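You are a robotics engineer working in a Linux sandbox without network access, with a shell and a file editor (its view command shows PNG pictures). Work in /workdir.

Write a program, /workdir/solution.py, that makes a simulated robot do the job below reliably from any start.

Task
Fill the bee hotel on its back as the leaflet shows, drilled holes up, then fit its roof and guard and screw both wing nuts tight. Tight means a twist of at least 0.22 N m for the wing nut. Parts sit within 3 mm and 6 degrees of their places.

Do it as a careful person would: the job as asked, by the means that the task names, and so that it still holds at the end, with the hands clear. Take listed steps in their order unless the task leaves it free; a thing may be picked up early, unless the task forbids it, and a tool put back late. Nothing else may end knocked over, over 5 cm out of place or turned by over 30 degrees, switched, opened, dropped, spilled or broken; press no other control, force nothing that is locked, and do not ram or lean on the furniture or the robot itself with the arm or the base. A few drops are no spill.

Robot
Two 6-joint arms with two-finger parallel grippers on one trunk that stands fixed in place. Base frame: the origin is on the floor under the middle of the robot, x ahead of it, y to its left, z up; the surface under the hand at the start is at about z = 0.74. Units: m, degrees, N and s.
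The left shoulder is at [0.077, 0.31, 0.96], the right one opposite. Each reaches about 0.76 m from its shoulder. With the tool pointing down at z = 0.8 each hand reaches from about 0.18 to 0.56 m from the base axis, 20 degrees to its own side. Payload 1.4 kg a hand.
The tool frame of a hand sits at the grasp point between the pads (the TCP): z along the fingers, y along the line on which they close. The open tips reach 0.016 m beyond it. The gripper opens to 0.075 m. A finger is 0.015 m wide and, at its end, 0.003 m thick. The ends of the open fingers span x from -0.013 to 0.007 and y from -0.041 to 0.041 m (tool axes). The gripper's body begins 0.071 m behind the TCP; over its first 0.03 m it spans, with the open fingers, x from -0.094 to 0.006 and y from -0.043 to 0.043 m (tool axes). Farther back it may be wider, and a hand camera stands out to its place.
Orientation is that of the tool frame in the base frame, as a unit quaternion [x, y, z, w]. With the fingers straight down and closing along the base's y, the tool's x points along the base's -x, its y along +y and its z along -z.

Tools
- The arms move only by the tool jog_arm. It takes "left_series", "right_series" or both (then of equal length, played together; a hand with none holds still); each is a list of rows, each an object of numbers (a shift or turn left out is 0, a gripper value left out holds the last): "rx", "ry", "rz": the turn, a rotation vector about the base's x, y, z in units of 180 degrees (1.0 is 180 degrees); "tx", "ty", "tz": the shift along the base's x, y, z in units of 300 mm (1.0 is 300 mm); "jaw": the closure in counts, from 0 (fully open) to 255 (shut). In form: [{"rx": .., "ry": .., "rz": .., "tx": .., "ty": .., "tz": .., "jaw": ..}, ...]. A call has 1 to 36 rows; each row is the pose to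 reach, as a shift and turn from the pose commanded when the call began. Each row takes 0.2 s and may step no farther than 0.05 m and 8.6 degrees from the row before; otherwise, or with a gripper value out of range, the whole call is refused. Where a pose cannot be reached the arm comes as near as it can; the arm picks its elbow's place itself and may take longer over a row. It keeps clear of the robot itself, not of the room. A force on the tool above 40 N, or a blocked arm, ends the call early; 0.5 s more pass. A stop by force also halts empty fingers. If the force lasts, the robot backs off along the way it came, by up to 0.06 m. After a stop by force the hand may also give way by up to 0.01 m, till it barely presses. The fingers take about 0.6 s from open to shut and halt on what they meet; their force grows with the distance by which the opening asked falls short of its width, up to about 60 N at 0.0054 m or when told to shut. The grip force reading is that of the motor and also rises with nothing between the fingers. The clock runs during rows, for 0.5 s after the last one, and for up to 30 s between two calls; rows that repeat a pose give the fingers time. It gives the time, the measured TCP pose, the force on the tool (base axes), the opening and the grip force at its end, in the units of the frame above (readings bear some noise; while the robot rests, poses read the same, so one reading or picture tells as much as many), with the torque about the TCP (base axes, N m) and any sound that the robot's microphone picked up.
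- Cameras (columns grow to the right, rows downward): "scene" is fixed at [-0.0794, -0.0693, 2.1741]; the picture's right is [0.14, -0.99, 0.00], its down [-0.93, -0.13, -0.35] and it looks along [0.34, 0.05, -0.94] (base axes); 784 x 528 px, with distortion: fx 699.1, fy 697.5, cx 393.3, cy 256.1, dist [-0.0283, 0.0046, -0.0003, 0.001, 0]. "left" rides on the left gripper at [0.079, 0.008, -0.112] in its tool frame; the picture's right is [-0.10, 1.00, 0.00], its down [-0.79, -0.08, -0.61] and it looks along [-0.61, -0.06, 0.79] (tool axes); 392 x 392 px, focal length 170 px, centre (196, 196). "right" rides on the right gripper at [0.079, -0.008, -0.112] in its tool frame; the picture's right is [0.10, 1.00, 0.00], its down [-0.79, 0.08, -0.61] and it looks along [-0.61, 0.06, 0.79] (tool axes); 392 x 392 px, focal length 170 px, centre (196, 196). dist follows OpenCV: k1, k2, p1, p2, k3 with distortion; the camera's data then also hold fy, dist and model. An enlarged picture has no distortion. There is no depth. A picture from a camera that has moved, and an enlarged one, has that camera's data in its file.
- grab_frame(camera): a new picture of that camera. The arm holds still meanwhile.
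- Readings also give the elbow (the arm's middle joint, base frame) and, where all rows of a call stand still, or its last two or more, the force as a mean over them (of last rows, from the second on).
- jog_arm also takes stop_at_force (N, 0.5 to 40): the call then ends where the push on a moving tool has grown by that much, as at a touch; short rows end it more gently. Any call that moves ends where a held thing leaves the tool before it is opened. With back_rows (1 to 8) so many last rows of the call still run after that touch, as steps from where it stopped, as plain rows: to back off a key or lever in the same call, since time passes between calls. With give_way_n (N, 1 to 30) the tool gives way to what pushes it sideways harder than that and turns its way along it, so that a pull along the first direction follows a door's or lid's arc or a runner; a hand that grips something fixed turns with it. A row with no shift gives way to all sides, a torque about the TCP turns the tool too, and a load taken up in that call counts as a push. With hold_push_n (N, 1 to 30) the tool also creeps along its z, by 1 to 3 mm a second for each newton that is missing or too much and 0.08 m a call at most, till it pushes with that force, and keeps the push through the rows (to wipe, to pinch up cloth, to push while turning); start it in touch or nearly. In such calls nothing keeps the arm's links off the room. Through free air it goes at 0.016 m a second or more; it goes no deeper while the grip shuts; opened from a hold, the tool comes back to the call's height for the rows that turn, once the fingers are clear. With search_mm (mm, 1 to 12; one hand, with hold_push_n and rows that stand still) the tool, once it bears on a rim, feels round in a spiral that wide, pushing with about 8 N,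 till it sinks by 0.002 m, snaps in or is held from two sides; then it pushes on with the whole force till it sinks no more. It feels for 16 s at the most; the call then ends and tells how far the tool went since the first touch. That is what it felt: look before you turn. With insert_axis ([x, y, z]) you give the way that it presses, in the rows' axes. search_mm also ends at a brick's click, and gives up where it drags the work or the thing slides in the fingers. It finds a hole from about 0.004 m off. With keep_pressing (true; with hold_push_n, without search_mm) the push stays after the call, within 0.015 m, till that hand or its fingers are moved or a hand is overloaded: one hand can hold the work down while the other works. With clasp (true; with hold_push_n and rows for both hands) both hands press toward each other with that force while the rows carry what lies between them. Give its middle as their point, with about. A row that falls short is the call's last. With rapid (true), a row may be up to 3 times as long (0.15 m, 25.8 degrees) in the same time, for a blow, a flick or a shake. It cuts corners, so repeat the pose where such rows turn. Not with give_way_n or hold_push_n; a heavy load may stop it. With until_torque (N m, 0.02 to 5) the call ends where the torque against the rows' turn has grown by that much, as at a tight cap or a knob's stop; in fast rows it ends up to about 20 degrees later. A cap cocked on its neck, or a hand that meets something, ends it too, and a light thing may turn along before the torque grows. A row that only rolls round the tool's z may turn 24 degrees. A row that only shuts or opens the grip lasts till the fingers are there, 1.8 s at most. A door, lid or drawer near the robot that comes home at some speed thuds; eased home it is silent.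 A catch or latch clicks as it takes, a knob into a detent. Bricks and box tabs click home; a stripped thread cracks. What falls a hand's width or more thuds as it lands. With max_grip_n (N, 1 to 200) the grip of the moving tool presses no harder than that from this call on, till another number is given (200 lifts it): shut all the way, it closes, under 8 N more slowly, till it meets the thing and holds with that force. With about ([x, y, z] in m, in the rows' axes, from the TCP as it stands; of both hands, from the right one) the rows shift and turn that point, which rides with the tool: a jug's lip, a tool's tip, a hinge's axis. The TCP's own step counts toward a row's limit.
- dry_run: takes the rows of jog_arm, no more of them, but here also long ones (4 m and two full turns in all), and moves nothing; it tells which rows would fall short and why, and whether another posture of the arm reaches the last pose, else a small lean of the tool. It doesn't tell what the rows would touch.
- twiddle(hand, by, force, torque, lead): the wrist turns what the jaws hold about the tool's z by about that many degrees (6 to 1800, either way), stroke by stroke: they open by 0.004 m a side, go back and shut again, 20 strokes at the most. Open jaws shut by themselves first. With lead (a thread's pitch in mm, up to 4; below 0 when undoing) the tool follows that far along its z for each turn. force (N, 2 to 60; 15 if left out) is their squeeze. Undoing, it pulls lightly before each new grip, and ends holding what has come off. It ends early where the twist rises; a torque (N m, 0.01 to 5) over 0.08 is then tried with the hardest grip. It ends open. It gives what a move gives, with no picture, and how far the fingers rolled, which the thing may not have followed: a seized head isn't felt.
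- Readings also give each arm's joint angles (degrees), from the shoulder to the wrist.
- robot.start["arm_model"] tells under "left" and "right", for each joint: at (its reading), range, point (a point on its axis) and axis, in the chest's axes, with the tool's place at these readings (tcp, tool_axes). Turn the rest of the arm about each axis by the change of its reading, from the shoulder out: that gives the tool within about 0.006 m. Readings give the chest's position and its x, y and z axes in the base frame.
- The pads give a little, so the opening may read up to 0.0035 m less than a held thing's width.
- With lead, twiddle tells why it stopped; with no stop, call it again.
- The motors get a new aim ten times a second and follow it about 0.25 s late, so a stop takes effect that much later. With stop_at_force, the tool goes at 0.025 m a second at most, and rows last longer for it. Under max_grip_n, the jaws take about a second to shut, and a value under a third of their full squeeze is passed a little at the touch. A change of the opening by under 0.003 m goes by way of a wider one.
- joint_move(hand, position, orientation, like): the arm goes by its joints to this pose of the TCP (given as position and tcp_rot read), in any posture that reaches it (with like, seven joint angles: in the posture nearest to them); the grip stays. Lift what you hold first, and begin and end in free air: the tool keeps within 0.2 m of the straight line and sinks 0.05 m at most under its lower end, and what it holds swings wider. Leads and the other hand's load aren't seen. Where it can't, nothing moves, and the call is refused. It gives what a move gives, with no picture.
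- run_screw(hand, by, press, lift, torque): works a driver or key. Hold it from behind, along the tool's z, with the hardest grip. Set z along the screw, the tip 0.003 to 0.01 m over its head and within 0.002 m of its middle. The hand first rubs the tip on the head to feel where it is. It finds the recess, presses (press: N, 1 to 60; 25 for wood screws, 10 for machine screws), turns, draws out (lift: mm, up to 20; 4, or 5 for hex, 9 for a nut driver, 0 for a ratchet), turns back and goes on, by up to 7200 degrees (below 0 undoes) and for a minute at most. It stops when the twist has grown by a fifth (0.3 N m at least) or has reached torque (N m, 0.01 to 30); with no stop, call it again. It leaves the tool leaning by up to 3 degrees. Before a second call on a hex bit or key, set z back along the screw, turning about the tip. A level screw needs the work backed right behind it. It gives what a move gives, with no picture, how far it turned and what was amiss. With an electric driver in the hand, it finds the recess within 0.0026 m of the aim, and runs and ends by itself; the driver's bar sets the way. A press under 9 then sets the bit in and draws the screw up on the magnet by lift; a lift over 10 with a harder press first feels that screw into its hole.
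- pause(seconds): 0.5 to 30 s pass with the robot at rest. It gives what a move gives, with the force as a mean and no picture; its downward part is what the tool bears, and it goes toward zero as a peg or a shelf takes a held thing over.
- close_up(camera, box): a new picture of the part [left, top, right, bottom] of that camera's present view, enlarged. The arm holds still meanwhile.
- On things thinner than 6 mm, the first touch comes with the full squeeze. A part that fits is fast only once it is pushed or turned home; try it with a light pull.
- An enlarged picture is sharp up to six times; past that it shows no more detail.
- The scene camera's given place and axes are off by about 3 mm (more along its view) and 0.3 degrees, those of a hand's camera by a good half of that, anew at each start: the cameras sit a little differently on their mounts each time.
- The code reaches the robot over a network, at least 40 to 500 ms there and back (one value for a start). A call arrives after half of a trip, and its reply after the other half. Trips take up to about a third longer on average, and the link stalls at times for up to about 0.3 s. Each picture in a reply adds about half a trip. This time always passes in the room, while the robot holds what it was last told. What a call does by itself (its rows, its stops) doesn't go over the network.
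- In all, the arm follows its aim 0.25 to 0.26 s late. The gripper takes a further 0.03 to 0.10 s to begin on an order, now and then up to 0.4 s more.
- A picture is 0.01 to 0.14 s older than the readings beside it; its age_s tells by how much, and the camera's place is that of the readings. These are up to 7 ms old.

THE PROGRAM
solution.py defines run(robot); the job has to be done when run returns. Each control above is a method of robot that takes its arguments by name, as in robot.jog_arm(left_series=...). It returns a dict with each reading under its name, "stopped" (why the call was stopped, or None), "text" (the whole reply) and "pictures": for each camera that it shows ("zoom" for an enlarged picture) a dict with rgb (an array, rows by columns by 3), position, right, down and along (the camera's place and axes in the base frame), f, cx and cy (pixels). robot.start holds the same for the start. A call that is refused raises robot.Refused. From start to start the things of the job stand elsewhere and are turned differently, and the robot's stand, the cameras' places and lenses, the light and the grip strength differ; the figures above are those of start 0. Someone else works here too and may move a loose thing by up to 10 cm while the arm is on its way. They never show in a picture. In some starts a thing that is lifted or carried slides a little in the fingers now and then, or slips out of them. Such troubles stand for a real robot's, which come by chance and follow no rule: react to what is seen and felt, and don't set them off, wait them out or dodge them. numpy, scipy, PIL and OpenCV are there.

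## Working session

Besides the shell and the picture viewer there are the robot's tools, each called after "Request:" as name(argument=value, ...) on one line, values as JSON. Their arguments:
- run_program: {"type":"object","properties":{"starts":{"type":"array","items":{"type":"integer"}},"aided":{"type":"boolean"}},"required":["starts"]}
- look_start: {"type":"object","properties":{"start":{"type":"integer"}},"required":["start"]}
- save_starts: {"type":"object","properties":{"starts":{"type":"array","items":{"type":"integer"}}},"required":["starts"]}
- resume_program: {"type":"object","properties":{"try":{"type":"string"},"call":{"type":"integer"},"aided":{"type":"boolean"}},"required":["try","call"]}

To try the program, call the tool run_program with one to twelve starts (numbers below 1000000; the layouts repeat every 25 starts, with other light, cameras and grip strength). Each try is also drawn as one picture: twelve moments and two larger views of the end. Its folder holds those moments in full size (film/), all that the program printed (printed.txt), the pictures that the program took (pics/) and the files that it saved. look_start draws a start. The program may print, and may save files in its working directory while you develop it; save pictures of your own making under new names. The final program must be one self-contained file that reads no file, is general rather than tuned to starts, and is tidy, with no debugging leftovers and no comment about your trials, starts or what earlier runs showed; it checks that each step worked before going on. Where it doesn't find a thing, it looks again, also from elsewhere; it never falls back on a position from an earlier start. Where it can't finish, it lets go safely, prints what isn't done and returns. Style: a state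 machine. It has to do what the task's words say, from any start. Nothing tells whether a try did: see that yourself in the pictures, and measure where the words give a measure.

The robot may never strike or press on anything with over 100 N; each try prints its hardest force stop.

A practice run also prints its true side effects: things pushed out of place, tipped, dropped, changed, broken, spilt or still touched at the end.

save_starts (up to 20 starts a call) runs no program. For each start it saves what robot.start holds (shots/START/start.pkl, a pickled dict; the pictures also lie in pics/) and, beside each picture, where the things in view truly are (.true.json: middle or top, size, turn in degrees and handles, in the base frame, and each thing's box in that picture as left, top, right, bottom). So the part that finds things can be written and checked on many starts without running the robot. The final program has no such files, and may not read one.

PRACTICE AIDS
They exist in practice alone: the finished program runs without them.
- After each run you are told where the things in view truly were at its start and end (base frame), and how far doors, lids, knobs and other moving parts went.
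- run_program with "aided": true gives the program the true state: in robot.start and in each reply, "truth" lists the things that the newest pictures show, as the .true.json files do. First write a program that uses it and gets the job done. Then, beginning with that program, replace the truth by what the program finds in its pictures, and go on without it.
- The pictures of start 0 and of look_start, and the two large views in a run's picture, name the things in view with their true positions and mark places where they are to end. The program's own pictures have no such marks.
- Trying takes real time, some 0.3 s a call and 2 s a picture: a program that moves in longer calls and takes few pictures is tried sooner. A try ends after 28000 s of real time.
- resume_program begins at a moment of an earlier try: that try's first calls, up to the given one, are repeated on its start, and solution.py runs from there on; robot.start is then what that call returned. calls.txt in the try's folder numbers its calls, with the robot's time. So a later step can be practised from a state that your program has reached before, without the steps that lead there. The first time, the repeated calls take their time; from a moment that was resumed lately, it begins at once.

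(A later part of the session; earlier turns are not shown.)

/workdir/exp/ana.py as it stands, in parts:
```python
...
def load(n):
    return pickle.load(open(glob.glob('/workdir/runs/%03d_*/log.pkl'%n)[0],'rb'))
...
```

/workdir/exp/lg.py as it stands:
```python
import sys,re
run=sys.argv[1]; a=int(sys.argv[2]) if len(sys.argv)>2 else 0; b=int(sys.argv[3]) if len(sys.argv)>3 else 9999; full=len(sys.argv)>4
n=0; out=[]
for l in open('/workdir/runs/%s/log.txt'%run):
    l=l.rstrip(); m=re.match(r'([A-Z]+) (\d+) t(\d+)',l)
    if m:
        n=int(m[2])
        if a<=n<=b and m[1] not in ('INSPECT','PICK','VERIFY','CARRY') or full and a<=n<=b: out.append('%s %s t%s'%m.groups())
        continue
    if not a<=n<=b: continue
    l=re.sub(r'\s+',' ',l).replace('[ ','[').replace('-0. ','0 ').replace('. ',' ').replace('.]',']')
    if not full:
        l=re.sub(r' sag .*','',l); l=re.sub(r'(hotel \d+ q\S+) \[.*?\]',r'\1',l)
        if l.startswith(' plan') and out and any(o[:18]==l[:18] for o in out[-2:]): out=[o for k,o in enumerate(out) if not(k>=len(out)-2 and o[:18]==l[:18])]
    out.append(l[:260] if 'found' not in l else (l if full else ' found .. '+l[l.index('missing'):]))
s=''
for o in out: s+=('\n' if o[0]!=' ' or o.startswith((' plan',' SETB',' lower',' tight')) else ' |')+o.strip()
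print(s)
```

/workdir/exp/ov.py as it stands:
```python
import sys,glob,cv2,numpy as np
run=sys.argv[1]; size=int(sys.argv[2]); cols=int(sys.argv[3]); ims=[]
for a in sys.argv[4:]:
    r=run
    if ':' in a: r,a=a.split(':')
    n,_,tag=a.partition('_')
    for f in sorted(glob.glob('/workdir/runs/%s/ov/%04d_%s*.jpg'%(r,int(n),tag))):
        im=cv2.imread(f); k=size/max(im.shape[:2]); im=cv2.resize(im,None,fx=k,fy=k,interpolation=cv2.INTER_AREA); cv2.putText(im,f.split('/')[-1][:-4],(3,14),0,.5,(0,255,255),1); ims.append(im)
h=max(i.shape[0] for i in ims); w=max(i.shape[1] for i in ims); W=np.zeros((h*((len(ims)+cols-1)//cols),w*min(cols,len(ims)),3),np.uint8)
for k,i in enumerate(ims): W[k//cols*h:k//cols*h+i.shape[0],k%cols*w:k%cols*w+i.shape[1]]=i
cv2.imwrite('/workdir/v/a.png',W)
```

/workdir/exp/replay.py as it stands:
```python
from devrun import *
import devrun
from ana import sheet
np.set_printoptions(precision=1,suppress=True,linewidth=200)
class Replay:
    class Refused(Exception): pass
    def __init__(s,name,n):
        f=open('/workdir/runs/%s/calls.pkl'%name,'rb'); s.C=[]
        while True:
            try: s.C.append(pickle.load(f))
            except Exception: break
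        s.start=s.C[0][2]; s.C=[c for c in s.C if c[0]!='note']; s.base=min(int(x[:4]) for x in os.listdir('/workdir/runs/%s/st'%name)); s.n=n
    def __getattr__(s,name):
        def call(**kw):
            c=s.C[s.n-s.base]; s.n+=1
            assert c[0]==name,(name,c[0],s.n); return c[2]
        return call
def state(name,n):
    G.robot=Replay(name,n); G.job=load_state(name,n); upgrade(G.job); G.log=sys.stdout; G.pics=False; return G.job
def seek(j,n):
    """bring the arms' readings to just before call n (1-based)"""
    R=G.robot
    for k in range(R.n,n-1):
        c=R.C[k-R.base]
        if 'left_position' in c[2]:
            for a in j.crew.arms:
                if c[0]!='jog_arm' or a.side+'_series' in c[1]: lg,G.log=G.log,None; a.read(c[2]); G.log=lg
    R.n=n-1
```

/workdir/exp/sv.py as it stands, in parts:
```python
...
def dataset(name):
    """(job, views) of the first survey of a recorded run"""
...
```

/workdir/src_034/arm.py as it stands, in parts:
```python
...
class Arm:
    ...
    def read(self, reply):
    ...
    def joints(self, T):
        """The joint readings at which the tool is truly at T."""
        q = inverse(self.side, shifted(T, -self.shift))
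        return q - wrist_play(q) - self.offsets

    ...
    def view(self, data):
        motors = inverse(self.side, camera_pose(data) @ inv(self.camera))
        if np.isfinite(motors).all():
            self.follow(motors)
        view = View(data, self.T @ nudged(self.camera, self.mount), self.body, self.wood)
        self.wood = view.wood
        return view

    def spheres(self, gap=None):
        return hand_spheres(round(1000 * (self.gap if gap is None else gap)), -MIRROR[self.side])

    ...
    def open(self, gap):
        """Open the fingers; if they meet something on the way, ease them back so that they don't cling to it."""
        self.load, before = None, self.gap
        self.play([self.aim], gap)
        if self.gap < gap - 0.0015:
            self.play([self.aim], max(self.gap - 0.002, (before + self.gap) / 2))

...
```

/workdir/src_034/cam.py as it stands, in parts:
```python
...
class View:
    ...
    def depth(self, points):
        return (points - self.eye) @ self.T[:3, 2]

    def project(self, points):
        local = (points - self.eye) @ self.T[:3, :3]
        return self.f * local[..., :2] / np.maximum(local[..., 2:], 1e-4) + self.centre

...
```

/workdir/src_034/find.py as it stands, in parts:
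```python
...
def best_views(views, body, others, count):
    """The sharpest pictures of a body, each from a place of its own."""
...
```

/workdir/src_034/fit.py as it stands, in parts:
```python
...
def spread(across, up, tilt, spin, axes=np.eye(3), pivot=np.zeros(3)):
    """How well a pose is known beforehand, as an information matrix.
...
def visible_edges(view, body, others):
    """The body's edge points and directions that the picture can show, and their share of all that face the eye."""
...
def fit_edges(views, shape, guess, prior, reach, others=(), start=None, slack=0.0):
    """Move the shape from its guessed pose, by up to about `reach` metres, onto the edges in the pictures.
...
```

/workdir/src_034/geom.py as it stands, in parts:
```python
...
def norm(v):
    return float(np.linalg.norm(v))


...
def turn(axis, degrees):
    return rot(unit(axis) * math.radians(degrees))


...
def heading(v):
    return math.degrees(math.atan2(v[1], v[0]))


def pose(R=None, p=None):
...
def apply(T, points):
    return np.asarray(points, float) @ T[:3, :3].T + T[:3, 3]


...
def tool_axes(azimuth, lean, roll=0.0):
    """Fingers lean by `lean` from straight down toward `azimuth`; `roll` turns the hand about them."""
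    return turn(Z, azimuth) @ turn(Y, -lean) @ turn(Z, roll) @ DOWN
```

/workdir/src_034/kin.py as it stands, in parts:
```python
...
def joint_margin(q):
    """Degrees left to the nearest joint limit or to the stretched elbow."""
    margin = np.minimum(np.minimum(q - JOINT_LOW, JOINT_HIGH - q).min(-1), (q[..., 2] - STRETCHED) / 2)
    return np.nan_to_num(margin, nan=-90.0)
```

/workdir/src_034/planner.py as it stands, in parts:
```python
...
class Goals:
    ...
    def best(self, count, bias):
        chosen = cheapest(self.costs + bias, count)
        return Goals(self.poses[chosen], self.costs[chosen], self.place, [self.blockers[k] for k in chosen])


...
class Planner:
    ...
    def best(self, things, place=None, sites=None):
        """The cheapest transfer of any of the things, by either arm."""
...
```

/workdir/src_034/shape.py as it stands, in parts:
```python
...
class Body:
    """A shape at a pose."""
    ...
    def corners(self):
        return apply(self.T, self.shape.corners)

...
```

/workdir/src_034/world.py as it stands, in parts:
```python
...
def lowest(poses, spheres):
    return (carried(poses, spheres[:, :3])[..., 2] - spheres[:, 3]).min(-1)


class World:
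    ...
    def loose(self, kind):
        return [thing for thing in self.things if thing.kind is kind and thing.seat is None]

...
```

```bash
cd /workdir && python exp/lg.py 034_start160 | cut -c1-520 | awk '/plan r guard/{f=1} f' | head -32; python exp/ov.py 034_start160 250 4 916_again 1098_again 1192_again 1195_glance 1199_again
```

```text
plan r guard (0.380 -0.190 0.766) yaw 151 tilt 3 r0.34 lean 8 skew 0 gap 33 -> place lean 10 cost 0.9 0.0s |glance 754 q0.89 [1.1 0.1 -0.2 0 -0.2 -0.2] |grasp 757 [1.6 -0.3 0.6 0.2 0 0.1] gap 11.2 of 11.2 |side q0.69 [1.7 -0.4 -0.6 0.1 -0.1 -0.4] across 0.70 |hotel 759 q0.85 both q0.84 [0.6 1.3 0.1 0.4 0.2 -0.1] foot [1.8 2.5 52.9] |hotel 765 q0.84 load q0.86 [0 -0.1 0.1 -0.3 -0.2 0.1] foot [-0.3 1.4 30.3] |hotel 768 q0.80 load q0.86 [0 -0.1 0.1 -0.2 -0.1 0.1] foot [-0.5 -0.5 34 ]
lower 771 goal 0 ok (-1.2 0.0 14) (-0.5 -0.4 1) |hotel 776 q0.86 |part 777 q0.87 [0.1 0.1 0 0.1 0.2 0 ]
CHOOSE 777 t1600 |again 781 q0.94 2 [2.1 -1.9 -0.2 -0.1 0.1 -0.5]
plan r wing nut (0.354 -0.473 0.749) yaw -13 tilt 0 r0.34 lean 20 skew 0 gap 36 -> place lean 20 cost 3.9 0.0s |glance 784 q0.61 [-0.9 2.5 -0.3 -0.6 0.5 0.8] |grasp 787 [-1.8 0.5 -0.4 0.3 0.1 -0.3] gap 13.9 of 14.4 |side q0.84 [-1.7 0.4 -2.2 -0.1 0 0 ] across 0.75 |hotel 789 q0.89 both q0.63 [0.5 1 -0.1 0.8 -0.7 -0.1] SLID foot [-0.9 4.3 44 ] |hotel 795 q0.87 load q0.57 [-0.3 0 0.8 0.1 0.4 -0.1] foot [-0.6 -2.1 26.7] |hotel 798 q0.86 load q0.59 [-0.3 0.1 0.8 0 0.4 -0.1] foot [0.6 0.5 24.1]
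lower 801 goal 6 ok (-0.7 0.2 9) (-0.4 0.1 6)
SCREW 804 t1656 |hotel 808 q0.85 |part 809 q0.58 [0.2 -0.7 4.8 0.5 0.3 -0.6] |hotel 812 q0.86 |! 875 stopped in row 13 (left hand): the torque grew by the amount asked; the commanded pose is now the measured one
tighten 875 True q6 12 -> -24 0.21 0.22 0.27 0.32 0.33 0.38 0.40 0.44 |hotel 891 q0.82 |part 892 q0.53 [0 -1 -1.1 1.5 -0.1 127.7]
CHOOSE 892 t1906
plan r wing nut (0.284 -0.346 0.744) yaw -79 tilt 119 r0.23 lean 4 skew 0 gap 57 -> spot (0.41 -0.48) yaw -118 tilt 107 lean 8 cost 28.8 0.2s |jump 893 left [2.8 -1.7 -0.1 -0.4 -0.7 0.1] |jump 895 right [0.1 0.5 0.8 0.1 -0.2 0.2] |again 899 q0.97 2 [0.3 0.5 -0.3 0 0 0.4]
plan r wing nut (0.285 -0.346 0.744) yaw -79 tilt 119 r0.23 lean 4 skew 0 gap 57 -> spot (0.41 -0.48) yaw -118 tilt 107 lean 8 cost 29.1 0.2s |glance 902 q0.73 [0.4 2.3 -0.8 0.2 -0.7 -0.1] |grasp 905 [0.2 -1.3 2 -0.1 0.2 0 ] gap 34.0 of 35.4 |hotel 891 q0.82 load q0.67 [-0.6 1.5 0.3 0 0.2 -0.2]
CHOOSE 912 t1951
plan r wing nut (0.404 -0.480 0.747) yaw -103 tilt 107 r0.39 lean 47 skew 0 gap 57 -> spot (0.32 -0.53) yaw -60 tilt 22 lean 38 cost 17.2 0.1s |again 916 q0.81 2 [3.3 -0.5 -3.2 -11.9 8.1 1.5]
CHOOSE 916 t1961
plan NONE
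SURVEY 916 t1961 |again 1005 q0.85 66 [-0.6 -0.7 -1.1 0.4 -0.1 0.4] |found .. missing {} 4s
CHOOSE 1005 t2067
plan NONE
SURVEY 1005 t2067 |again 1094 q0.86 66 [-0.2 0.3 -1.2 -0.1 0.2 0 ] |found .. missing {} 4s
CHOOSE 1094 t2180
plan r wing nut (0.407 -0.478 0.747) yaw -94 tilt 107 r0.39 lean 47 skew 0 gap 57 -> spot (0.32 -0.53) yaw -60 tilt 22 lean 38 cost 17.3 0.1s |again 1098 q0.86 2 [0.1 -2.1 -1.3 -13.4 11.1 -7.6]
CHOOSE 1098 t2196
plan NONE
SURVEY 1098 t2196 |again 1187 q0.86 66 [-0.5 0.1 0.1 0 -0.2 0 ] |found .. missing {} 4s
CHOOSE 1187 t2302 |again 1192 q0.79 2 [0.1 -1.9 -2.2 -6.7 8.4 -3.9]
plan r wing nut (0.406 -0.480 0.745) yaw -100 tilt 99 r0.39 lean 37 skew 28 gap 46 -> spot (0.36 -0.47) yaw 165 tilt 22 lean 43 cost 30.5 0.2s |glance 1195 q0.37 [1.3 0.4 -0.1 -0.7 -0.2 1.9]
CHOOSE 1195 t2330
plan r wing nut (0.406 -0.480 0.745) yaw -100 tilt 99 r0.39 lean 37 skew 28 gap 46 -> spot (0.36 -0.47) yaw 165 tilt 22 lean 43 cost 32.5 0.2s |again 1199 q0.98 2 [2.7 -0.6 0 -9.9 10.6 -4 ]
CHOOSE 1199 t2340
plan NONE
SURVEY 1199 t2340 |again 1288 q0.88 66 [0.5 -0.2 0.4 0.2 -0.1 0.1] |found .. missing {} 4s
CHOOSE 1288 t2446
plan NONE
```

View /workdir/v/a.png

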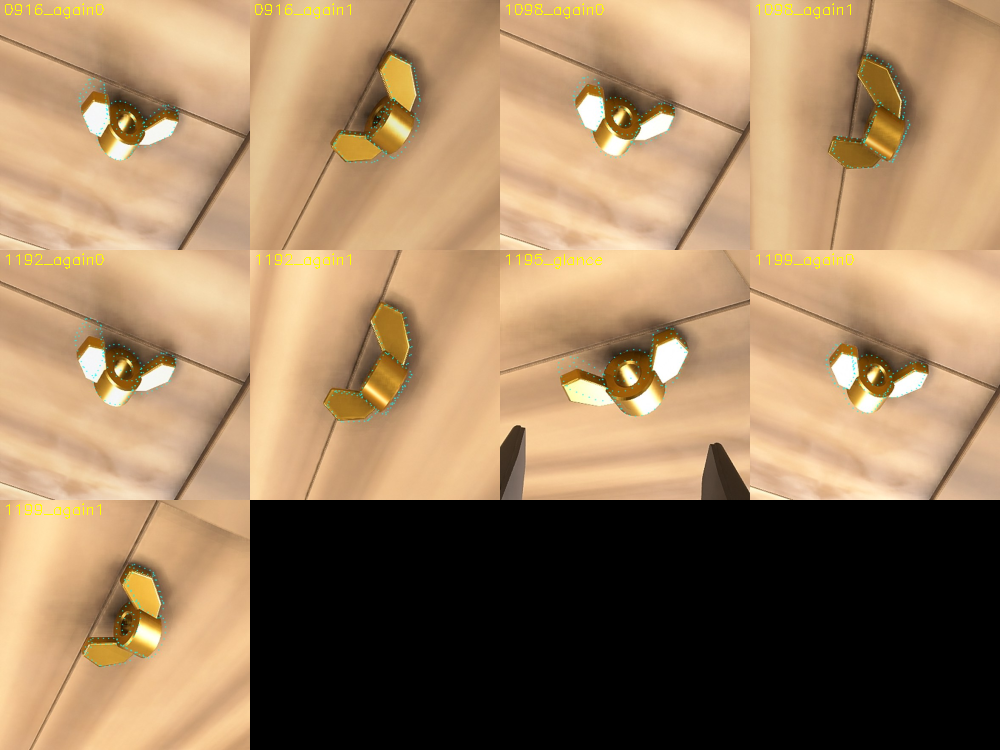

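```bash
cd /workdir && cat src/geom.py src/shape.py; sed -n 1,60p exp/devrun.py
```

```text
import math
import numpy as np
import cv2

X, Y, Z = np.eye(3)


def vec(*a):
    return np.array(a, float)


def unit(v):
    v = np.asarray(v, float)
    return v / max(np.linalg.norm(v), 1e-12)


def norm(v):
    return float(np.linalg.norm(v))


def cross(a, b):
    return np.array([a[1] * b[2] - a[2] * b[1], a[2] * b[0] - a[0] * b[2], a[0] * b[1] - a[1] * b[0]])


def wrap(angle, period=360.0):
    return (angle + period / 2) % period - period / 2


def excess(value, limit, scale):
    """A cost that is zero up to the limit and one at `scale` beyond it."""
    return (np.maximum(value - limit, 0) / scale) ** 2


def some(rows, most):
    return rows[np.linspace(0, len(rows) - 1, min(most, len(rows))).astype(int)]


def rot(v):
    """Rotation matrix of a rotation vector in radians."""
    return cv2.Rodrigues(np.array(v, float))[0]


def turn(axis, degrees):
    return rot(unit(axis) * math.radians(degrees))


def rotvec(R):
    s = vec(R[2, 1] - R[1, 2], R[0, 2] - R[2, 0], R[1, 0] - R[0, 1]) / 2
    n, c = norm(s), (np.trace(R) - 1) / 2
    if c < -0.99:
        return cv2.Rodrigues(np.ascontiguousarray(R))[0].ravel()
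    return s * (math.atan2(n, c) / n) if n > 1e-12 else s


def angle_between(a, b):
    return math.degrees(math.atan2(norm(cross(a, b)), float(np.dot(a, b))))


def heading(v):
    return math.degrees(math.atan2(v[1], v[0]))


def pose(R=None, p=None):
    T = np.eye(4)
    if R is not None:
        T[:3, :3] = R
    if p is not None:
        T[:3, 3] = p
    return T


def inv(T):
    return pose(T[:3, :3].T, -T[:3, :3].T @ T[:3, 3])


def apply(T, points):
    return np.asarray(points, float) @ T[:3, :3].T + T[:3, 3]


def carried(poses, points):
    """The points as each of many poses places them."""
    return np.asarray(points, float) @ np.swapaxes(poses[..., :3, :3], -1, -2) + poses[..., None, :3, 3]


def placed(T, spheres):
    return np.column_stack([apply(T, spheres[:, :3]), spheres[:, 3]])


def shifted(T, d):
    step = np.zeros((*np.shape(d)[:-1], 4, 4))
    step[..., :3, 3] = d
    return T + step


def turned(T, R, about):
    return pose(R @ T[:3, :3], about + R @ (T[:3, 3] - about))


def levelled(T, z):
    return pose(turn(Z, heading(T[:, 0])), (*T[:2, 3], z))


def nudged(T, d):
    """T shifted by d[:3] and turned about its own origin by d[3:], both in the outer frame."""
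    return pose(rot(d[3:]) @ T[:3, :3], T[:3, 3] + d[:3])


def difference(A, B):
    """The nudge that takes B to A."""
    return np.concatenate([A[:3, 3] - B[:3, 3], rotvec(A[:3, :3] @ B[:3, :3].T)])


def between(A, B, s):
    return nudged(A, difference(B, A) * s)


def orthonormal(M):
    U, _, Vt = np.linalg.svd(M)
    return U @ Vt


def quat_matrix(q):
    x, y, z, w = unit(q)
    return np.array([[1 - 2 * (y * y + z * z), 2 * (x * y - z * w), 2 * (x * z + y * w)],
                     [2 * (x * y + z * w), 1 - 2 * (x * x + z * z), 2 * (y * z - x * w)],
                     [2 * (x * z - y * w), 2 * (y * z + x * w), 1 - 2 * (x * x + y * y)]])


def matrix_quat(R):
    v = rotvec(R)
    a = norm(v)
    return np.append(unit(v) * math.sin(a / 2), math.cos(a / 2))


DOWN = np.diag([-1.0, 1.0, -1.0])


def tool_axes(azimuth, lean, roll=0.0):
    """Fingers lean by `lean` from straight down toward `azimuth`; `roll` turns the hand about them."""
    return turn(Z, azimuth) @ turn(Y, -lean) @ turn(Z, roll) @ DOWN
from geom import *
import functools
from scipy.spatial import ConvexHull


class Shape:
    """The model of a thing: convex solids that hide and collide, and the edges that show in a picture."""

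    def __init__(self, spacing=0.004):
        self.spacing = spacing
        self.hulls, self.barrels, self.starts = [], [], []
        self.planes = np.zeros((0, 4))
        self.points, self.tangents = np.zeros((0, 3)), np.zeros((0, 3))
        self.corners, self.middle, self.half, self.radius = np.zeros((0, 3)), np.zeros(3), np.zeros(3), 0.0

    def _steps(self, length, least=2):
        n = max(least, int(length / self.spacing + 0.37))
        return (np.arange(n) + 0.5) / n

    def _add(self, points, tangents):
        self.points = np.vstack([self.points, points])
        self.tangents = np.vstack([self.tangents, np.broadcast_to(tangents, np.shape(points))])

    def line(self, a, b):
        a, b = np.array(a, float), np.array(b, float)
        self._add(a + np.outer(self._steps(norm(b - a)), b - a), unit(b - a))

    def path(self, corners, z):
        for a, b in zip(corners, corners[1:]):
            self.line((*a, z), (*b, z))

    def ring(self, x, y, z, radius):
        a = self._steps(2 * math.pi * radius, 10) * 2 * math.pi
        c, s = np.cos(a), np.sin(a)
        self._add(np.stack([x + radius * c, y + radius * s, np.full_like(a, z)], 1), np.stack([-s, c, 0 * a], 1))

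    def plate(self, outline, half):
        """The edges of a flat piece whose outline is given in x and z."""
        for (xa, za), (xb, zb) in zip(outline, outline[1:] + outline[:1]):
            self.line((xa, -half, za), (xa, half, za))
            for y in (-half, half):
                self.line((xa, y, za), (xb, y, zb))

    def solid(self, corners):
        self.hulls.append(np.array(corners, float))
        planes = ConvexHull(self.hulls[-1]).equations
        self.starts.append(len(self.planes))
        self.planes = np.vstack([self.planes, planes[np.unique(np.round(planes, 5), axis=0, return_index=True)[1]]])
        self.corners = np.vstack(self.hulls)
        self.half = np.ptp(self.corners, axis=0) / 2
        self.middle = self.corners.min(0) + self.half
        self.radius = float(np.linalg.norm(self.corners - self.middle, axis=1).max())

    def spheres(self):
        """Its outer corners and balls that fill it, as rows of x, y, z and radius."""
        step = max(0.008, self.radius / 7)
        low, high = self.corners.min(0), self.corners.max(0)
        axes = [np.linspace(a + min(step, b - a) / 2, b - min(step, b - a) / 2, round((b - a) / step + 0.5)) for a, b in zip(low, high)]
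        grid = np.stack(np.meshgrid(*axes), -1).reshape(-1, 3)
        grid = grid[self.distance(grid) < 0]
        balls = np.column_stack([grid, np.minimum((grid - low).min(1), (high - grid).min(1)).clip(0, step / 2)])
        outer = some(self.corners[ConvexHull(self.corners).vertices], 32)
        return np.vstack([balls, np.column_stack([outer, np.zeros(len(outer))])])

    def prism(self, outline, z0, z1, edges=True):
        self.solid([(x, y, z) for x, y in outline for z in (z0, z1)])
        if edges:
            for z in (z0, z1):
                self.path(list(outline) + [outline[0]], z)
            for x, y in outline:
                self.line((x, y, z0), (x, y, z1))

    def box(self, x0, x1, y0, y1, z0, z1, edges=True):
        self.prism([(x0, y0), (x1, y0), (x1, y1), (x0, y1)], z0, z1, edges)

    def cylinder(self, x, y, radius, z0, z1):
        sides = 16 if radius > 0.0085 else 8
        self.prism([(x + radius * math.cos(a), y + radius * math.sin(a))
                    for a in np.arange(sides) * 2 * math.pi / sides], z0, z1, False)
        self.barrels.append((x, y, radius, z0 + (z1 - z0) * self._steps(z1 - z0)))

    def edges(self, eye):
        """Edge points and their directions as seen from the eye, in the thing's own frame."""
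        points, tangents = [self.points], [self.tangents]
        for x, y, radius, heights in self.barrels:
            toward = math.atan2(eye[1] - y, eye[0] - x)
            half = math.acos(min(1.0, radius / max(math.hypot(eye[0] - x, eye[1] - y), 1e-9)))
            for a in (toward - half, toward + half):
                points.append(np.stack([np.full_like(heights, x + radius * math.cos(a)),
                                        np.full_like(heights, y + radius * math.sin(a)), heights], 1))
                tangents.append(np.tile(Z, (len(heights), 1)))
        return np.vstack(points), np.vstack(tangents)

    def distance(self, points):
        """Lower bound of each point's distance to the thing, below zero inside it."""
        return np.maximum.reduceat(self.planes[:, :3] @ points.T + self.planes[:, 3:], self.starts).min(0)

    def entry(self, eye, points, grow=0.0):
        """Where each line of sight first enters the thing: 0 at the eye, 1 at the point, inf if never."""
        at_eye = (self.planes[:, :3] @ eye + self.planes[:, 3] - grow)[:, None].astype(np.float32)
        slope = (self.planes[:, :3] @ (points - eye).T).astype(np.float32)
        slope[slope == 0] = 1e-12
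        t = -at_eye / slope
        enter = np.maximum.reduceat(np.where(slope < 0, t, 0), self.starts)
        leave = np.minimum.reduceat(np.where(slope > 0, t, np.inf), self.starts)
        return np.where(enter < leave, enter, np.inf).min(0)


class Body:
    """A shape at a pose."""

    def __init__(self, shape, T):
        self.shape, self.T = shape, T

    @property
    def middle(self):
        return apply(self.T, self.shape.middle)

    @property
    def corners(self):
        return apply(self.T, self.shape.corners)

    def local(self, points):
        return (points - self.T[:3, 3]) @ self.T[:3, :3]

    def distance(self, points):
        return self.shape.distance(self.local(points))

    def hides(self, eye, points, grow):
        return self.shape.entry(self.local(eye), self.local(points), grow) < 1
# development wrapper: logs, overlays, state pickles, resume
import os; os.environ['OMP_NUM_THREADS']='1'; os.environ['OPENBLAS_NUM_THREADS']='1'
import sys; sys.path[:0]=['/workdir/src','/workdir/exp']
import pickle,time,glob,fcntl,traceback,functools
import job as J, scout as S, handle as H, kinds as K, arm as A, find as F, planner as P, fit as FT
from job import *
from rec import Rec,calls
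cv2.setNumThreads(1); np.set_printoptions(precision=1,suppress=True,linewidth=200)
KINDS={k.name:k for k in vars(K).values() if isinstance(k,Kind)}
OBJ={('kind',n):k for n,k in KINDS.items()}; OBJ.update({('shape',n):k.shape for n,k in KINDS.items()}); OBJ.update({('place',i):p for i,p in enumerate(PLACES)})
IDS={id(o):k for k,o in OBJ.items()}
class Pk(pickle.Pickler):
    def persistent_id(s,o): return ('robot',0) if o is G.robot else IDS.get(id(o))
class Up(pickle.Unpickler):
    def persistent_load(s,k): return G.robot if k[0]=='robot' else OBJ[tuple(k)]
class G: robot=None; log=None; job=None; view=None; base=0; pics=True; fits=[]
def mm(d): return np.round(d*np.repeat([1000,57.3],3),1)
def log(*a): print(*a,file=G.log,flush=True)
def clock(): return max(a.reply['clock'] for a in G.job.crew.arms)
def ncall(): return G.base+G.robot.n
def draw(v,bodies,others=(),scale=1.5,col=(0,255,255)):
    im=cv2.resize(v.rgb,None,fx=scale,fy=scale,interpolation=cv2.INTER_CUBIC)
    for b in bodies:
        try: Pt,_,_=visible_edges(v,b,[o for o in others if o is not b])
        except Exception: continue
        for u in v.project(apply(b.T,Pt)): cv2.circle(im,(int((u[0]+.5)*scale*16-8),int((u[1]+.5)*scale*16-8)),12,col,-1,cv2.LINE_AA,4)
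    return im
def snap(tag,v,bodies,others=()):
    if G.pics: cv2.imwrite('ov/%04d_%s.jpg'%(ncall(),tag),draw(v,bodies,others)[...,::-1],[1,88])
def where(t): return '%s (%.3f %.3f %.3f) yaw %.0f tilt %.0f'%(t.kind.name,*t.middle,heading(t.T[:,0]),angle_between(t.T[:3,2],Z))
def wrap_(cls,name):
    def deco(f):
        orig=getattr(cls,name); setattr(cls,name,lambda *a,**k:f(orig,*a,**k))
    return deco
@wrap_(Arm,'view')
def _(o,s,d): G.view=o(s,d); return G.view
def _fit(*a,**k): f=FT.fit_edges(*a,**k); G.fits.append(f); G.fits=G.fits[-80:]; return f
S.fit_edges=_fit
@wrap_(Scout,'glance')
def _(o,s,arm,t):
    T=t.T; r=o(s,arm,t); f=G.fits[-1]; log('    glance',ncall(),'q%.2f'%f.quality,mm(difference(f.T,T))); snap('glance',G.view,[f],s.world.solids(t)); return r
@wrap_(Scout,'hotel_in')
def _(o,s,*a): f=o(s,*a); G.fits.append(f); return f
@wrap_(Scout,'see_hotel')
def _(o,s,arm):
    t=s.world.landmark(); T=t.T; r=o(s,arm); f=G.fits[-1]; G.hotel='hotel %d q%.2f %s'%(ncall(),f.quality,mm(difference(f.T,T)))
    if not arm.load or not r: log('    '+G.hotel)
    snap('hotel',G.view,[f],s.world.solids(t)+arm.held()); return r
@wrap_(Scout,'see_load')
def _(o,s,arm,beside=()):
    T=arm.load.gripped; G.fits=[]; r=o(s,arm,beside); b=arm.held()[0]; rel=G.job.release; e=''; ff=min(G.fits,key=lambda f:norm(difference(f.T,b.T)))
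    for v in beside: snap('side',v,[b],s.world.solids()+[arm.body])
    if rel is not None and rel.place:
        c=s.world.one(CASE).T; foot=b.middle-b.T[:3,2]*np.sign(b.T[2,2])*b.shape.half[2]; want=apply(rel.place.T,b.shape.middle*(1,1,0))
        e='foot %s'%((apply(inv(c),foot)-want)*1000)
    log('   ',getattr(G,'hotel',''),'%s q%.2f'%('both' if beside else 'load',ff.quality),mm(difference(arm.load.T,T)),'SLID' if r else '',e); G.hotel=''; snap('load',G.view,[b],s.world.solids()); return r
@wrap_(Scout,'side_views')
def _(o,s,arm):
    n=ncall(); G.fits=[]; r=o(s,arm); c=s.world.landmark()
    if G.fits: f=G.fits[-1]; log('    side q%.2f'%f.quality,mm(difference(f.T,c.T)),'across %.2f'%abs(unit(G.view.eye-arm.T[:3,3])@arm.T[:3,1]))
```

```bash
cd /workdir/exp && cat > vw.py <<'E'
from sv import *
def views_at(name,nums):
    """the job at the last state before the first call, and the views of these calls"""
    st=sorted(int(x[:4]) for x in os.listdir('/workdir/runs/%s/st'%name)); n=max(s for s in st if s<min(nums))
    j=state(name,n); G.log=None; R=G.robot; out=[]
    for k in range(n,max(nums)):
        c=R.C[k-R.base]
        if c[0] in('close_up','grab_frame'):
            a=next(a for a in j.crew.arms if a.side==c[1]['camera']); p=c[2]['pictures']; v=a.view(p.get('zoom') or p[a.side])
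            if k+1 in nums: out.append(v)
        elif 'left_position' in c[2]:
            for a in j.crew.arms:
                if c[0]!='jog_arm' or a.side+'_series' in c[1]: a.read(c[2])
    G.log=sys.stdout; return j,out
def show(views,b,size=0.06,px=200):
    out=[]
    for v in views:
        u=v.project(b.middle); h=v.f*size/2/v.depth(b.middle); k=px/(2*h)
        M=np.array([[k,0,px/2-k*u[0]],[0,k,px/2-k*u[1]]]); im=cv2.warpAffine(v.rgb,M,(px,px),flags=cv2.INTER_CUBIC)
        for p in v.project(apply(b.T,visible_edges(v,b,[])[0])): cv2.circle(im,(int((k*p[0]+M[0,2])*16),int((k*p[1]+M[1,2])*16)),14,(0,255,255),-1,cv2.LINE_AA,4)
        out.append(im[...,::-1])
    return out
def grid(rows):
    w=max(len(r) for r in rows); cv2.imwrite('/workdir/v/a.png',np.vstack([np.hstack(r+[0*r[0]]*(w-len(r))) for r in rows]))
E
cat > t74.py <<'E'
from vw import *
from scipy.spatial.transform import Rotation
import time
def glob_fit(views,mid,n=300):
    Rs=Rotation.random(n,random_state=1).as_matrix(); fits=[]
    for R in Rs:
        T=pose(R,mid-R@NUT.shape.middle); pr=spread(0.006,0.005,25,25,pivot=mid-T[:3,3])
        fits.append(fit_edges(views,NUT.shape,T,pr,0.005,slack=0.001))
    fits.sort(key=lambda f:-f.quality); out=[]
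    for f in fits[:15]:
        for _ in range(3): f=fit_edges(views,NUT.shape,f.T,spread(0.006,0.005,25,25,pivot=f.middle-f.T[:3,3]),0.003,slack=0.001)
        out.append(f)
    return sorted(out,key=lambda f:-f.quality)
def desc(f): 
    R=f.T[:3,:3]; return 'q%.2f mid %s axis heading %.0f tilt %.0f  roll(x elev) %.0f  y elev %.0f low %.1f'%(f.quality,f.middle*1000,heading(R[:,2]),np.degrees(np.arccos(R[2,2])),np.degrees(np.arcsin(R[2,0])),np.degrees(np.arcsin(R[2,1])),1000*(f.corners[:,2].min()-TABLE))
if __name__=='__main__':
    rows=[]
    for name,nums,mid in (('034_start129',[854,856,860,862,864],(0.543,-0.104,0.751)),('034_start160',[897,899,902],(0.284,-0.346,0.747)),('034_start160',[1190,1192,1195,1197,1199],(0.407,-0.479,0.747))):
        j,vs=views_at(name,nums); t=time.time(); fs=glob_fit(vs,vec(*mid)); print(name,len(vs),'%.0fs'%(time.time()-t))
        for f in fs[:4]: print('   ',desc(f))
        rows.append(show(vs,fs[0]))
    for name,mid in (('034_start129',(0.445,-0.424,0.749)),('034_start129',(0.545,-0.104,0.751)),('034_start65',(0.447,-0.576,0.748)),('031_start15',(0.447,-0.576,0.748)),('032_start107',(0.236,-0.395,0.748))):
        j,views=dataset(name); vs=best_views(views,Body(NUT.shape,pose(p=vec(*mid)-0.01*Z)),[],4); fs=glob_fit(vs,vec(*mid)); print(name,len(vs))
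        for f in fs[:3]: print('   ',desc(f))
        rows.append(show(vs,fs[0]))
    grid(rows)
E
python t74.py
```

```text
034_start129 5 6s
    q0.84 mid [ 544.3 -101.9  750.7] axis heading 85 tilt 46  roll(x elev) 46  y elev -2 low -2.0
    q0.83 mid [ 544.3 -101.9  750.6] axis heading 85 tilt 46  roll(x elev) 46  y elev -3 low -2.1
    q0.83 mid [ 544.3 -101.9  750.6] axis heading 85 tilt 46  roll(x elev) 46  y elev -3 low -2.1
    q0.83 mid [ 544.3 -101.9  750.6] axis heading 85 tilt 46  roll(x elev) 46  y elev -3 low -2.1
034_start160 3 4s
    q0.89 mid [ 284.7 -345.1  742.4] axis heading -168 tilt 120  roll(x elev) 1  y elev 60 low -4.5
    q0.89 mid [ 284.7 -345.1  742.4] axis heading -168 tilt 120  roll(x elev) 1  y elev 60 low -4.5
    q0.89 mid [ 284.7 -345.1  742.3] axis heading -168 tilt 120  roll(x elev) 1  y elev 60 low -4.6
    q0.89 mid [ 284.7 -345.1  742.4] axis heading -169 tilt 120  roll(x elev) 1  y elev 60 low -4.5
034_start160 5 6s
    q0.84 mid [ 407.6 -479.6  745.1] axis heading 168 tilt 91  roll(x elev) 20  y elev 70 low -2.6
    q0.84 mid [ 407.6 -479.6  745.1] axis heading 168 tilt 91  roll(x elev) 20  y elev 70 low -2.6
    q0.84 mid [ 407.6 -479.6  745.1] axis heading 168 tilt 91  roll(x elev) 20  y elev 70 low -2.6
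    q0.84 mid [ 407.6 -479.6  745.1] axis heading 168 tilt 91  roll(x elev) 20  y elev 70 low -2.6
034_start129 4
    q0.77 mid [ 444.9 -423.7  744.3] axis heading -90 tilt 90  roll(x elev) 19  y elev -71 low -3.1
    q0.77 mid [ 445.  -423.7  744.3] axis heading -90 tilt 90  roll(x elev) -19  y elev 71 low -3.1
    q0.77 mid [ 444.9 -423.7  744.4] axis heading -90 tilt 90  roll(x elev) 19  y elev -71 low -3.0
034_start129 4
    q0.69 mid [ 544.6 -102.3  750.5] axis heading 82 tilt 47  roll(x elev) 46  y elev -8 low -2.2
    q0.60 mid [ 545.2 -102.7  750. ] axis heading 83 tilt 53  roll(x elev) -52  y elev -7 low -3.1
    q0.60 mid [ 542.9 -102.5  754.1] axis heading 103 tilt 65  roll(x elev) -48  y elev -32 low 1.2
034_start65 4
    q0.64 mid [ 449.9 -578.6  740.9] axis heading -84 tilt 129  roll(x elev) 2  y elev -51 low -7.4
    q0.64 mid [ 449.9 -578.6  740.9] axis heading -84 tilt 129  roll(x elev) 2  y elev -51 low -7.4
    q0.59 mid [ 448.2 -576.9  743.9] axis heading -93 tilt 128  roll(x elev) -9  y elev 51 low -6.0
031_start15 4
    q0.66 mid [ 449.1 -576.5  744.1] axis heading -81 tilt 123  roll(x elev) 1  y elev -57 low -2.9
    q0.65 mid [ 449.4 -577.   743.2] axis heading -79 tilt 122  roll(x elev) -1  y elev -58 low -3.8
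    q0.63 mid [ 449.7 -578.   741.5] axis heading -73 tilt 123  roll(x elev) -4  y elev -57 low -6.5
032_start107 2
    q0.85 mid [ 237.4 -395.   742.2] axis heading -178 tilt 123  roll(x elev) 2  y elev 57 low -5.2
    q0.85 mid [ 237.4 -395.   742.1] axis heading -178 tilt 123  roll(x elev) 2  y elev 57 low -5.2
    q0.85 mid [ 237.4 -394.9  742.8] axis heading -178 tilt 122  roll(x elev) 1  y elev 58 low -4.3
```

```bash
cd /workdir && python exp/lg.py 034_start136 | cut -c1-400 | sed -n '3,4p'; grep -m1 found runs/034_start136/log.txt | cut -c1-1200; python exp/lg.py 034_start136 | cut -c1-360 | tail -36; python exp/ov.py 034_start136 1000 1 $(ls runs/034_start136/ov | grep plan | tail -1 | cut -c1-9)
```

```text
CALIBRATE 2 t3 |calib [1.2 1.3 0.9 0.8 1.4 1.1 1.5 1 0.8 0.8 0.9 1.8] ('left', array([0.3, 0.2, 0.5, -1.5, 3.6, -2.2]), array([-5.2, -7.9, 3 ])) ('right', array([-0.2, 0 , 0.3, -0.9, 0.9, 0.9]), array([-1.6, 0.5, 1.7]))
SURVEY 31 t75 |again 120 q0.90 66 [-1.3 0.5 -0.3 0.1 0.4 0.1] |found .. missing {'bamboo cane': 1} 28s |found .. missing {} 0s
    found tray(0.470 0.241 t1 q0.55), leaflet(0.753 -0.062 t0 q0.92), board(0.461 -0.364 t1 q0.57), guard(0.349 -0.257 t6 q0.95), roof(0.558 -0.418 t1 q0.91), tube(0.298 0.209 t0 q0.99), cane(0.388 0.132 t0 q0.96), tube(0.361 0.449 t1 q0.93), tube(0.521 -0.005 t0 q0.93), tube(0.432 0.378 t0 q0.93), cane(0.329 0.276 t0 q0.92), divider(0.548 0.293 t0 q0.91), block(0.555 0.114 t0 q0.90), divider(0.603 0.295 t1 q0.89), nut(0.393 -0.497 t0 q0.89), nut(0.465 -0.473 t0 q0.89), cane(0.468 0.467 t1 q0.89), cane(0.422 0.160 t0 q0.88), cane(0.579 0.038 t0 q0.88), block(0.491 0.406 t14 q0.84), log(0.661 0.209 t11 q0.79) missing {'bamboo cane': 1} 28s
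plan l bamboo cane (0.423 0.161 0.774) yaw -0 tilt 1 r0.39 lean 5 skew 0 gap 40 -> place lean 5 cost 2.6 0.3s |glance 300 q0.71 [-1.2 -2.6 -0.7 -0.5 0.3 0.1] |grasp 303 [-0.7 0.7 -0.7 0.2 0.2 0 ] gap 16.2 of 18.0 |side q0.92 [-0.6 1.3 -0.7 0.2 -0.2 0.2] across 0.42 |hotel 305 q0.90 both q0.89 [-0.8 0.2 -1.5 -0.3 -0.2 0 ] foot [3 1.4 95.1] |hotel 311 q0.89 lo
lower 316 goal 16 ok (0.8 0.2 52) (1.0 0.4 30) (0.6 -0.3 19) (0.4 -0.6 18) |hotel 321 q0.89 |part 322 q0.96 [0.7 0 -1.3 0.2 -0.3 0 ]
CHOOSE 322 t585 |again 326 q1.01 2 [-1 0.4 -0.2 0.1 0 -1.4]
plan l bamboo cane (0.467 0.468 0.768) yaw -1 tilt 2 r0.44 lean 14 skew 0 gap 40 -> place lean 15 cost 3.5 0.2s |glance 329 q0.81 [0.1 -2 -1 -0.2 -0.4 -0.1] |grasp 332 [-0.5 0.7 0.5 0.2 0.3 0.2] gap 16.6 of 18.0 |side q0.90 [0 0.1 0.1 0.3 -0.1 0.2] across 0.83 |hotel 334 q0.88 both q0.76 [-0.7 0.3 -1.5 -0.4 -0.1 0.1] foot [-1.5 -0.8 94.7] |hotel 340 q0.85 lo
lower 348 goal 16 ok (0.7 1.0 50) (0.2 1.8 29) (-1.5 -0.3 21) (-1.2 0.1 14) |hotel 353 q0.84 |part 354 q0.87 [0.4 -0.1 -0.4 0.4 -0.2 0 ]
CHOOSE 354 t639 |again 358 q0.99 2 [-0.6 1.5 -0.5 0.2 0 -0.1]
plan l bamboo cane (0.578 0.040 0.768) yaw -0 tilt 0 r0.58 lean 30 skew 0 gap 40 -> place lean 30 cost 6.3 0.3s |glance 361 q0.81 [0.1 -2.5 -2.1 0.3 0.2 0 ] |grasp 364 [1.5 0.8 2.3 -0.1 0.1 -0.2] gap 16.7 of 18.0 |side q0.93 [-1.1 -1.2 -2.3 0.2 -0.4 -0.5] across 0.82 |hotel 366 q0.88 both q0.79 [-2.1 0 -2.6 -0.1 -0.1 0.1] SLID foot [1.3 -0.2 89.8] |hotel 372
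lower 384 goal 16 ok (-0.8 -0.1 52) (-0.7 -0.1 31) (-1.0 -0.4 19) (-0.8 -0.3 17) |hotel 389 q0.87 |part 390 q0.83 [0.1 -0.3 -0.6 -0.3 -0.3 0 ]
CHOOSE 390 t697 |again 394 q0.84 2 [-0.7 2.3 0.7 0 -0.2 2.1]
plan l birch log (0.661 0.211 0.768) yaw 2 tilt 11 r0.61 lean 35 skew 0 gap 72 -> spot (0.45 0.20) yaw -15 tilt 0 lean 45 cost 11.8 0.3s |glance 397 q0.67 [0 -0.5 2.6 0.3 -1.3 -1.5] |grasp 400 [0.2 0.4 0.7 0 0.1 0 ] gap 48.7 of 50.0 |! 401 stopped in row 7 (left hand): the held thing left the tool; the commanded pose is now the measured one
SETBACK 402 Slip the birch log left the fingers
RECOVER 402 t720
SEARCH 404 t721 |jump 405 left [-1.4 0.3 -2 0.1 0.2 0 ] |found .. missing {} 0s
CHOOSE 413 t736 |again 417 q0.87 2 [-1.1 -0.4 0.1 0 0 -2.8]
plan l birch log (0.663 0.213 0.771) yaw -3 tilt 10 r0.61 lean 35 skew 0 gap 72 -> spot (0.45 0.20) yaw -15 tilt 0 lean 45 cost 11.7 0.2s |glance 421 q0.83 [-1.2 0.9 0.7 -0.3 -0.8 1.3] |grasp 424 [0.4 -0.8 1.8 0 0 -0.3] gap 49.1 of 50.0 |hotel 389 q0.87 load q0.74 [0.2 -0.1 -1.2 -0.1 1.1 0.1]
CHOOSE 431 t770
plan l bamboo cane (0.802 0.225 0.769) yaw 0 tilt 0 r0.75 lean 68 skew 28 gap 40 -> spot (0.39 0.54) yaw 30 tilt 0 lean 65 cost 42.6 0.1s |again 435 q1.03 2 [4.2 -2.3 -4.2 1 0.4 -0.1]
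CHOOSE 435 t779
plan NONE
SURVEY 435 t779 |jump 481 right [-0.4 0 0 0.1 0.2 0 ] |again 525 q0.89 66 [-1.4 -0.4 0.2 0.2 0.3 -0.2] |found .. missing {} 22s
CHOOSE 525 t860
plan NONE
SURVEY 525 t860 |again 614 q0.91 66 [0.2 0.3 -0.7 -0.1 0 0 ] |found .. missing {} 25s
CHOOSE 614 t963
plan NONE
SURVEY 614 t963 |again 703 q0.89 66 [-0.5 -0.1 0.1 0 -0.2 0 ] |found .. missing {} 23s
CHOOSE 703 t1069
plan l bamboo cane (0.797 0.224 0.769) yaw -0 tilt 0 r0.74 lean 68 skew 28 gap 40 -> spot (0.38 0.13) yaw -45 tilt 0 lean 65 cost 33.5 0.1s |again 708 q1.03 2 [9.1 -1.6 -4.6 1 0.5 0 ]
CHOOSE 708 t1108
plan NONE
SURVEY 708 t1108 |again 797 q0.89 66 [0.1 0 0.3 0.1 0.1 0 ] |found .. missing {} 26s
CHOOSE 797 t1188
plan NONE
SURVEY 797 t1188
FINISH 797 t1188
END 799 t1219
```

View /workdir/v/a.png

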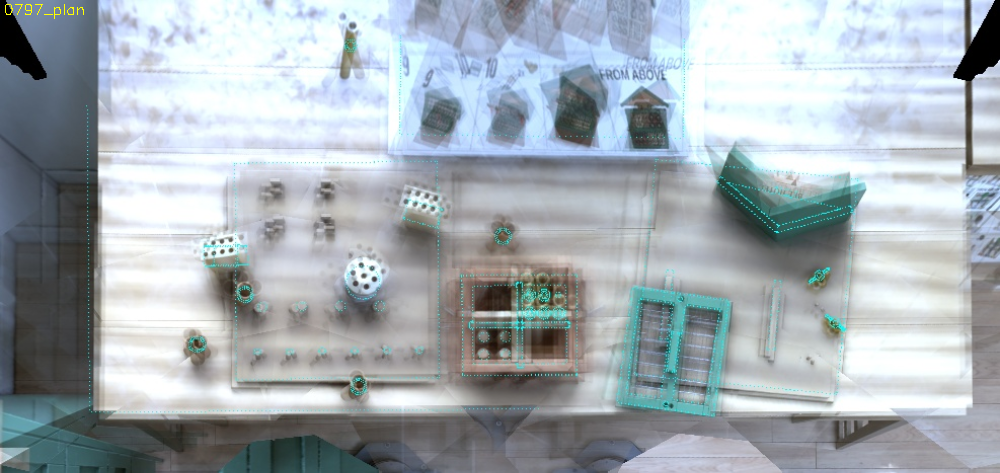

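```bash
cd /workdir/exp && python - <<'E'
import json,glob
for s in range(12):
    for f in glob.glob('/workdir/shots/%d/pics/*scene*.true.json'%s)[:1]:
        d=json.load(open(f)); th=d if isinstance(d,list) else d.get('things',d)
        import numpy as np
        out=[]
        for t in th:
            p=t.get('middle') or t.get('top') or t.get('position')
            r=min(np.hypot(p[0]-.06,p[1]-.3),np.hypot(p[0]-.06,p[1]+.3))
            if r>0.62: out.append('%s %s r%.3f'%(t['name'],np.round(p,3),r))
        print(s,out)
E
cat > t75.py <<'E'
from vw import *
j=state('034_start136',435); arm=j.crew.arms[0]; cane=j.world.loose(CANE)[0]; print(cane.middle*1000,cane.T[:3,2], norm((cane.middle-ARM_BASE['left'])[:2]))
for lean in (60,65,68,70,72,75,80):
  for roll in (0,-14,14,-28,28):
    R=turn(X,roll)@tool_axes(0,lean); best=None
    for r in np.arange(0.68,0.8,0.001):
        T=pose(turn(Z,-6)@R,ARM_BASE['left']*(1,1,0)+turn(Z,-6)@vec(r,0,0.794)-turn(Z,-6)@R[:,2]*0.012)
        q=arm.joints(T)
        if joint_margin(q)>2.5: best=(r,q,lowest(T,arm.spheres(0.04))-TABLE)
    print(lean,roll,'r %.3f'%best[0],best[1],'clear %.1f'%(1000*best[2]))
E
python t75.py
```

```text
[806.6 222.3 764.4] [ 0. -0.  1.] 0.7505898979220632
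60 0 r 0.724 [ 4.9 83.  28.1  9.4 85.7  1.8] clear 27.7
60 -14 r 0.723 [ 1.9 83.5 28.2  8.4 76.1 12.5] clear 25.9
60 14 r 0.724 [ 7.8 83.6 28.1  8.3 95.2 -9. ] clear 29.8
60 -28 r 0.721 [-0.9 84.9 28.2  5.3 67.  23.7] clear 24.8
60 28 r 0.723 [ 10.6  85.1  27.9   5.2 104.3 -20.2] clear 32.3
65 0 r 0.737 [ 4.9 84.9 28.3  2.3 85.6  1.8] clear 13.6
65 -14 r 0.736 [ 2.2 85.4 28.3  1.4 77.3 13.4] clear 12.3
65 14 r 0.737 [ 7.5 85.5 28.   1.4 93.9 -9.8] clear 16.2
65 -28 r 0.734 [-0.3 86.8 28.2 -1.4 69.4 25.5] clear 12.4
65 28 r 0.736 [ 10.   87.2  27.5  -1.3 101.9 -21.8] clear 19.9
68 0 r 0.744 [ 4.9 86.4 27.9 -1.7 85.6  1.9] clear 5.3
68 -14 r 0.743 [ 2.4 86.8 27.9 -2.6 78.1 14. ] clear 4.2
68 14 r 0.744 [  7.3  87.   27.5  -2.5  93.1 -10.2] clear 8.1
68 -28 r 0.741 [ 0.  88.2 27.6 -5.2 70.9 26.4] clear 5.0
68 28 r 0.742 [  9.7  87.8  28.4  -5.8 100.3 -22.7] clear 12.5
70 0 r 0.748 [ 4.9 87.2 27.9 -4.6 85.6  1.9] clear -0.2
70 -14 r 0.747 [ 2.5 87.6 28.  -5.5 78.6 14.3] clear -1.1
70 14 r 0.748 [  7.2  87.9  27.5  -5.3  92.6 -10.5] clear 2.7
70 -28 r 0.745 [ 0.3 89.  27.6 -7.9 72.  27. ] clear 0.1
70 28 r 0.746 [  9.5  88.7  28.3  -8.4  99.2 -23.2] clear 7.6
72 0 r 0.752 [ 4.9 88.4 27.3 -7.2 85.6  1.9] clear -5.7
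72 -14 r 0.751 [ 2.6 88.8 27.4 -8.  79.2 14.6] clear -6.4
72 14 r 0.751 [  7.1  88.2  28.5  -8.7  92.  -10.7] clear -2.6
72 -28 r 0.748 [  0.5  89.3  28.7 -11.1  73.1  27.5] clear -4.7
72 28 r 0.750 [  9.2  89.9  27.5 -10.6  98.1 -23.7] clear 2.8
75 0 r 0.756 [  4.9  89.2  28.4 -12.1  85.6   2. ] clear -13.8
75 -14 r 0.755 [  2.8  89.5  28.5 -12.9  80.   15. ] clear -14.3
75 14 r 0.756 [  6.9  89.9  27.8 -12.6  91.2 -11.1] clear -10.5
75 -28 r 0.753 [  0.9  90.8  28.1 -14.8  74.7  28.2] clear -11.9
75 28 r 0.754 [  8.8  90.6  28.4 -15.1  96.4 -24.3] clear -4.4
80 0 r 0.762 [  4.9  91.9  27.7 -19.1  85.6   2. ] clear -27.1
80 -14 r 0.761 [  3.1  92.1  27.9 -19.8  81.5  15.5] clear -27.2
80 14 r 0.762 [  6.6  92.5  27.1 -19.3  89.7 -11.5] clear -23.3
80 -28 r 0.759 [  1.5  93.   27.7 -21.3  77.6  29.2] clear -23.6
80 28 r 0.760 [  8.2  93.1  27.7 -21.3  93.6 -25.1] clear -16.0Traceback (most recent call last):
  File "<stdin>", line 9, in <module>
TypeError: 'NoneType' object is not subscriptable
```

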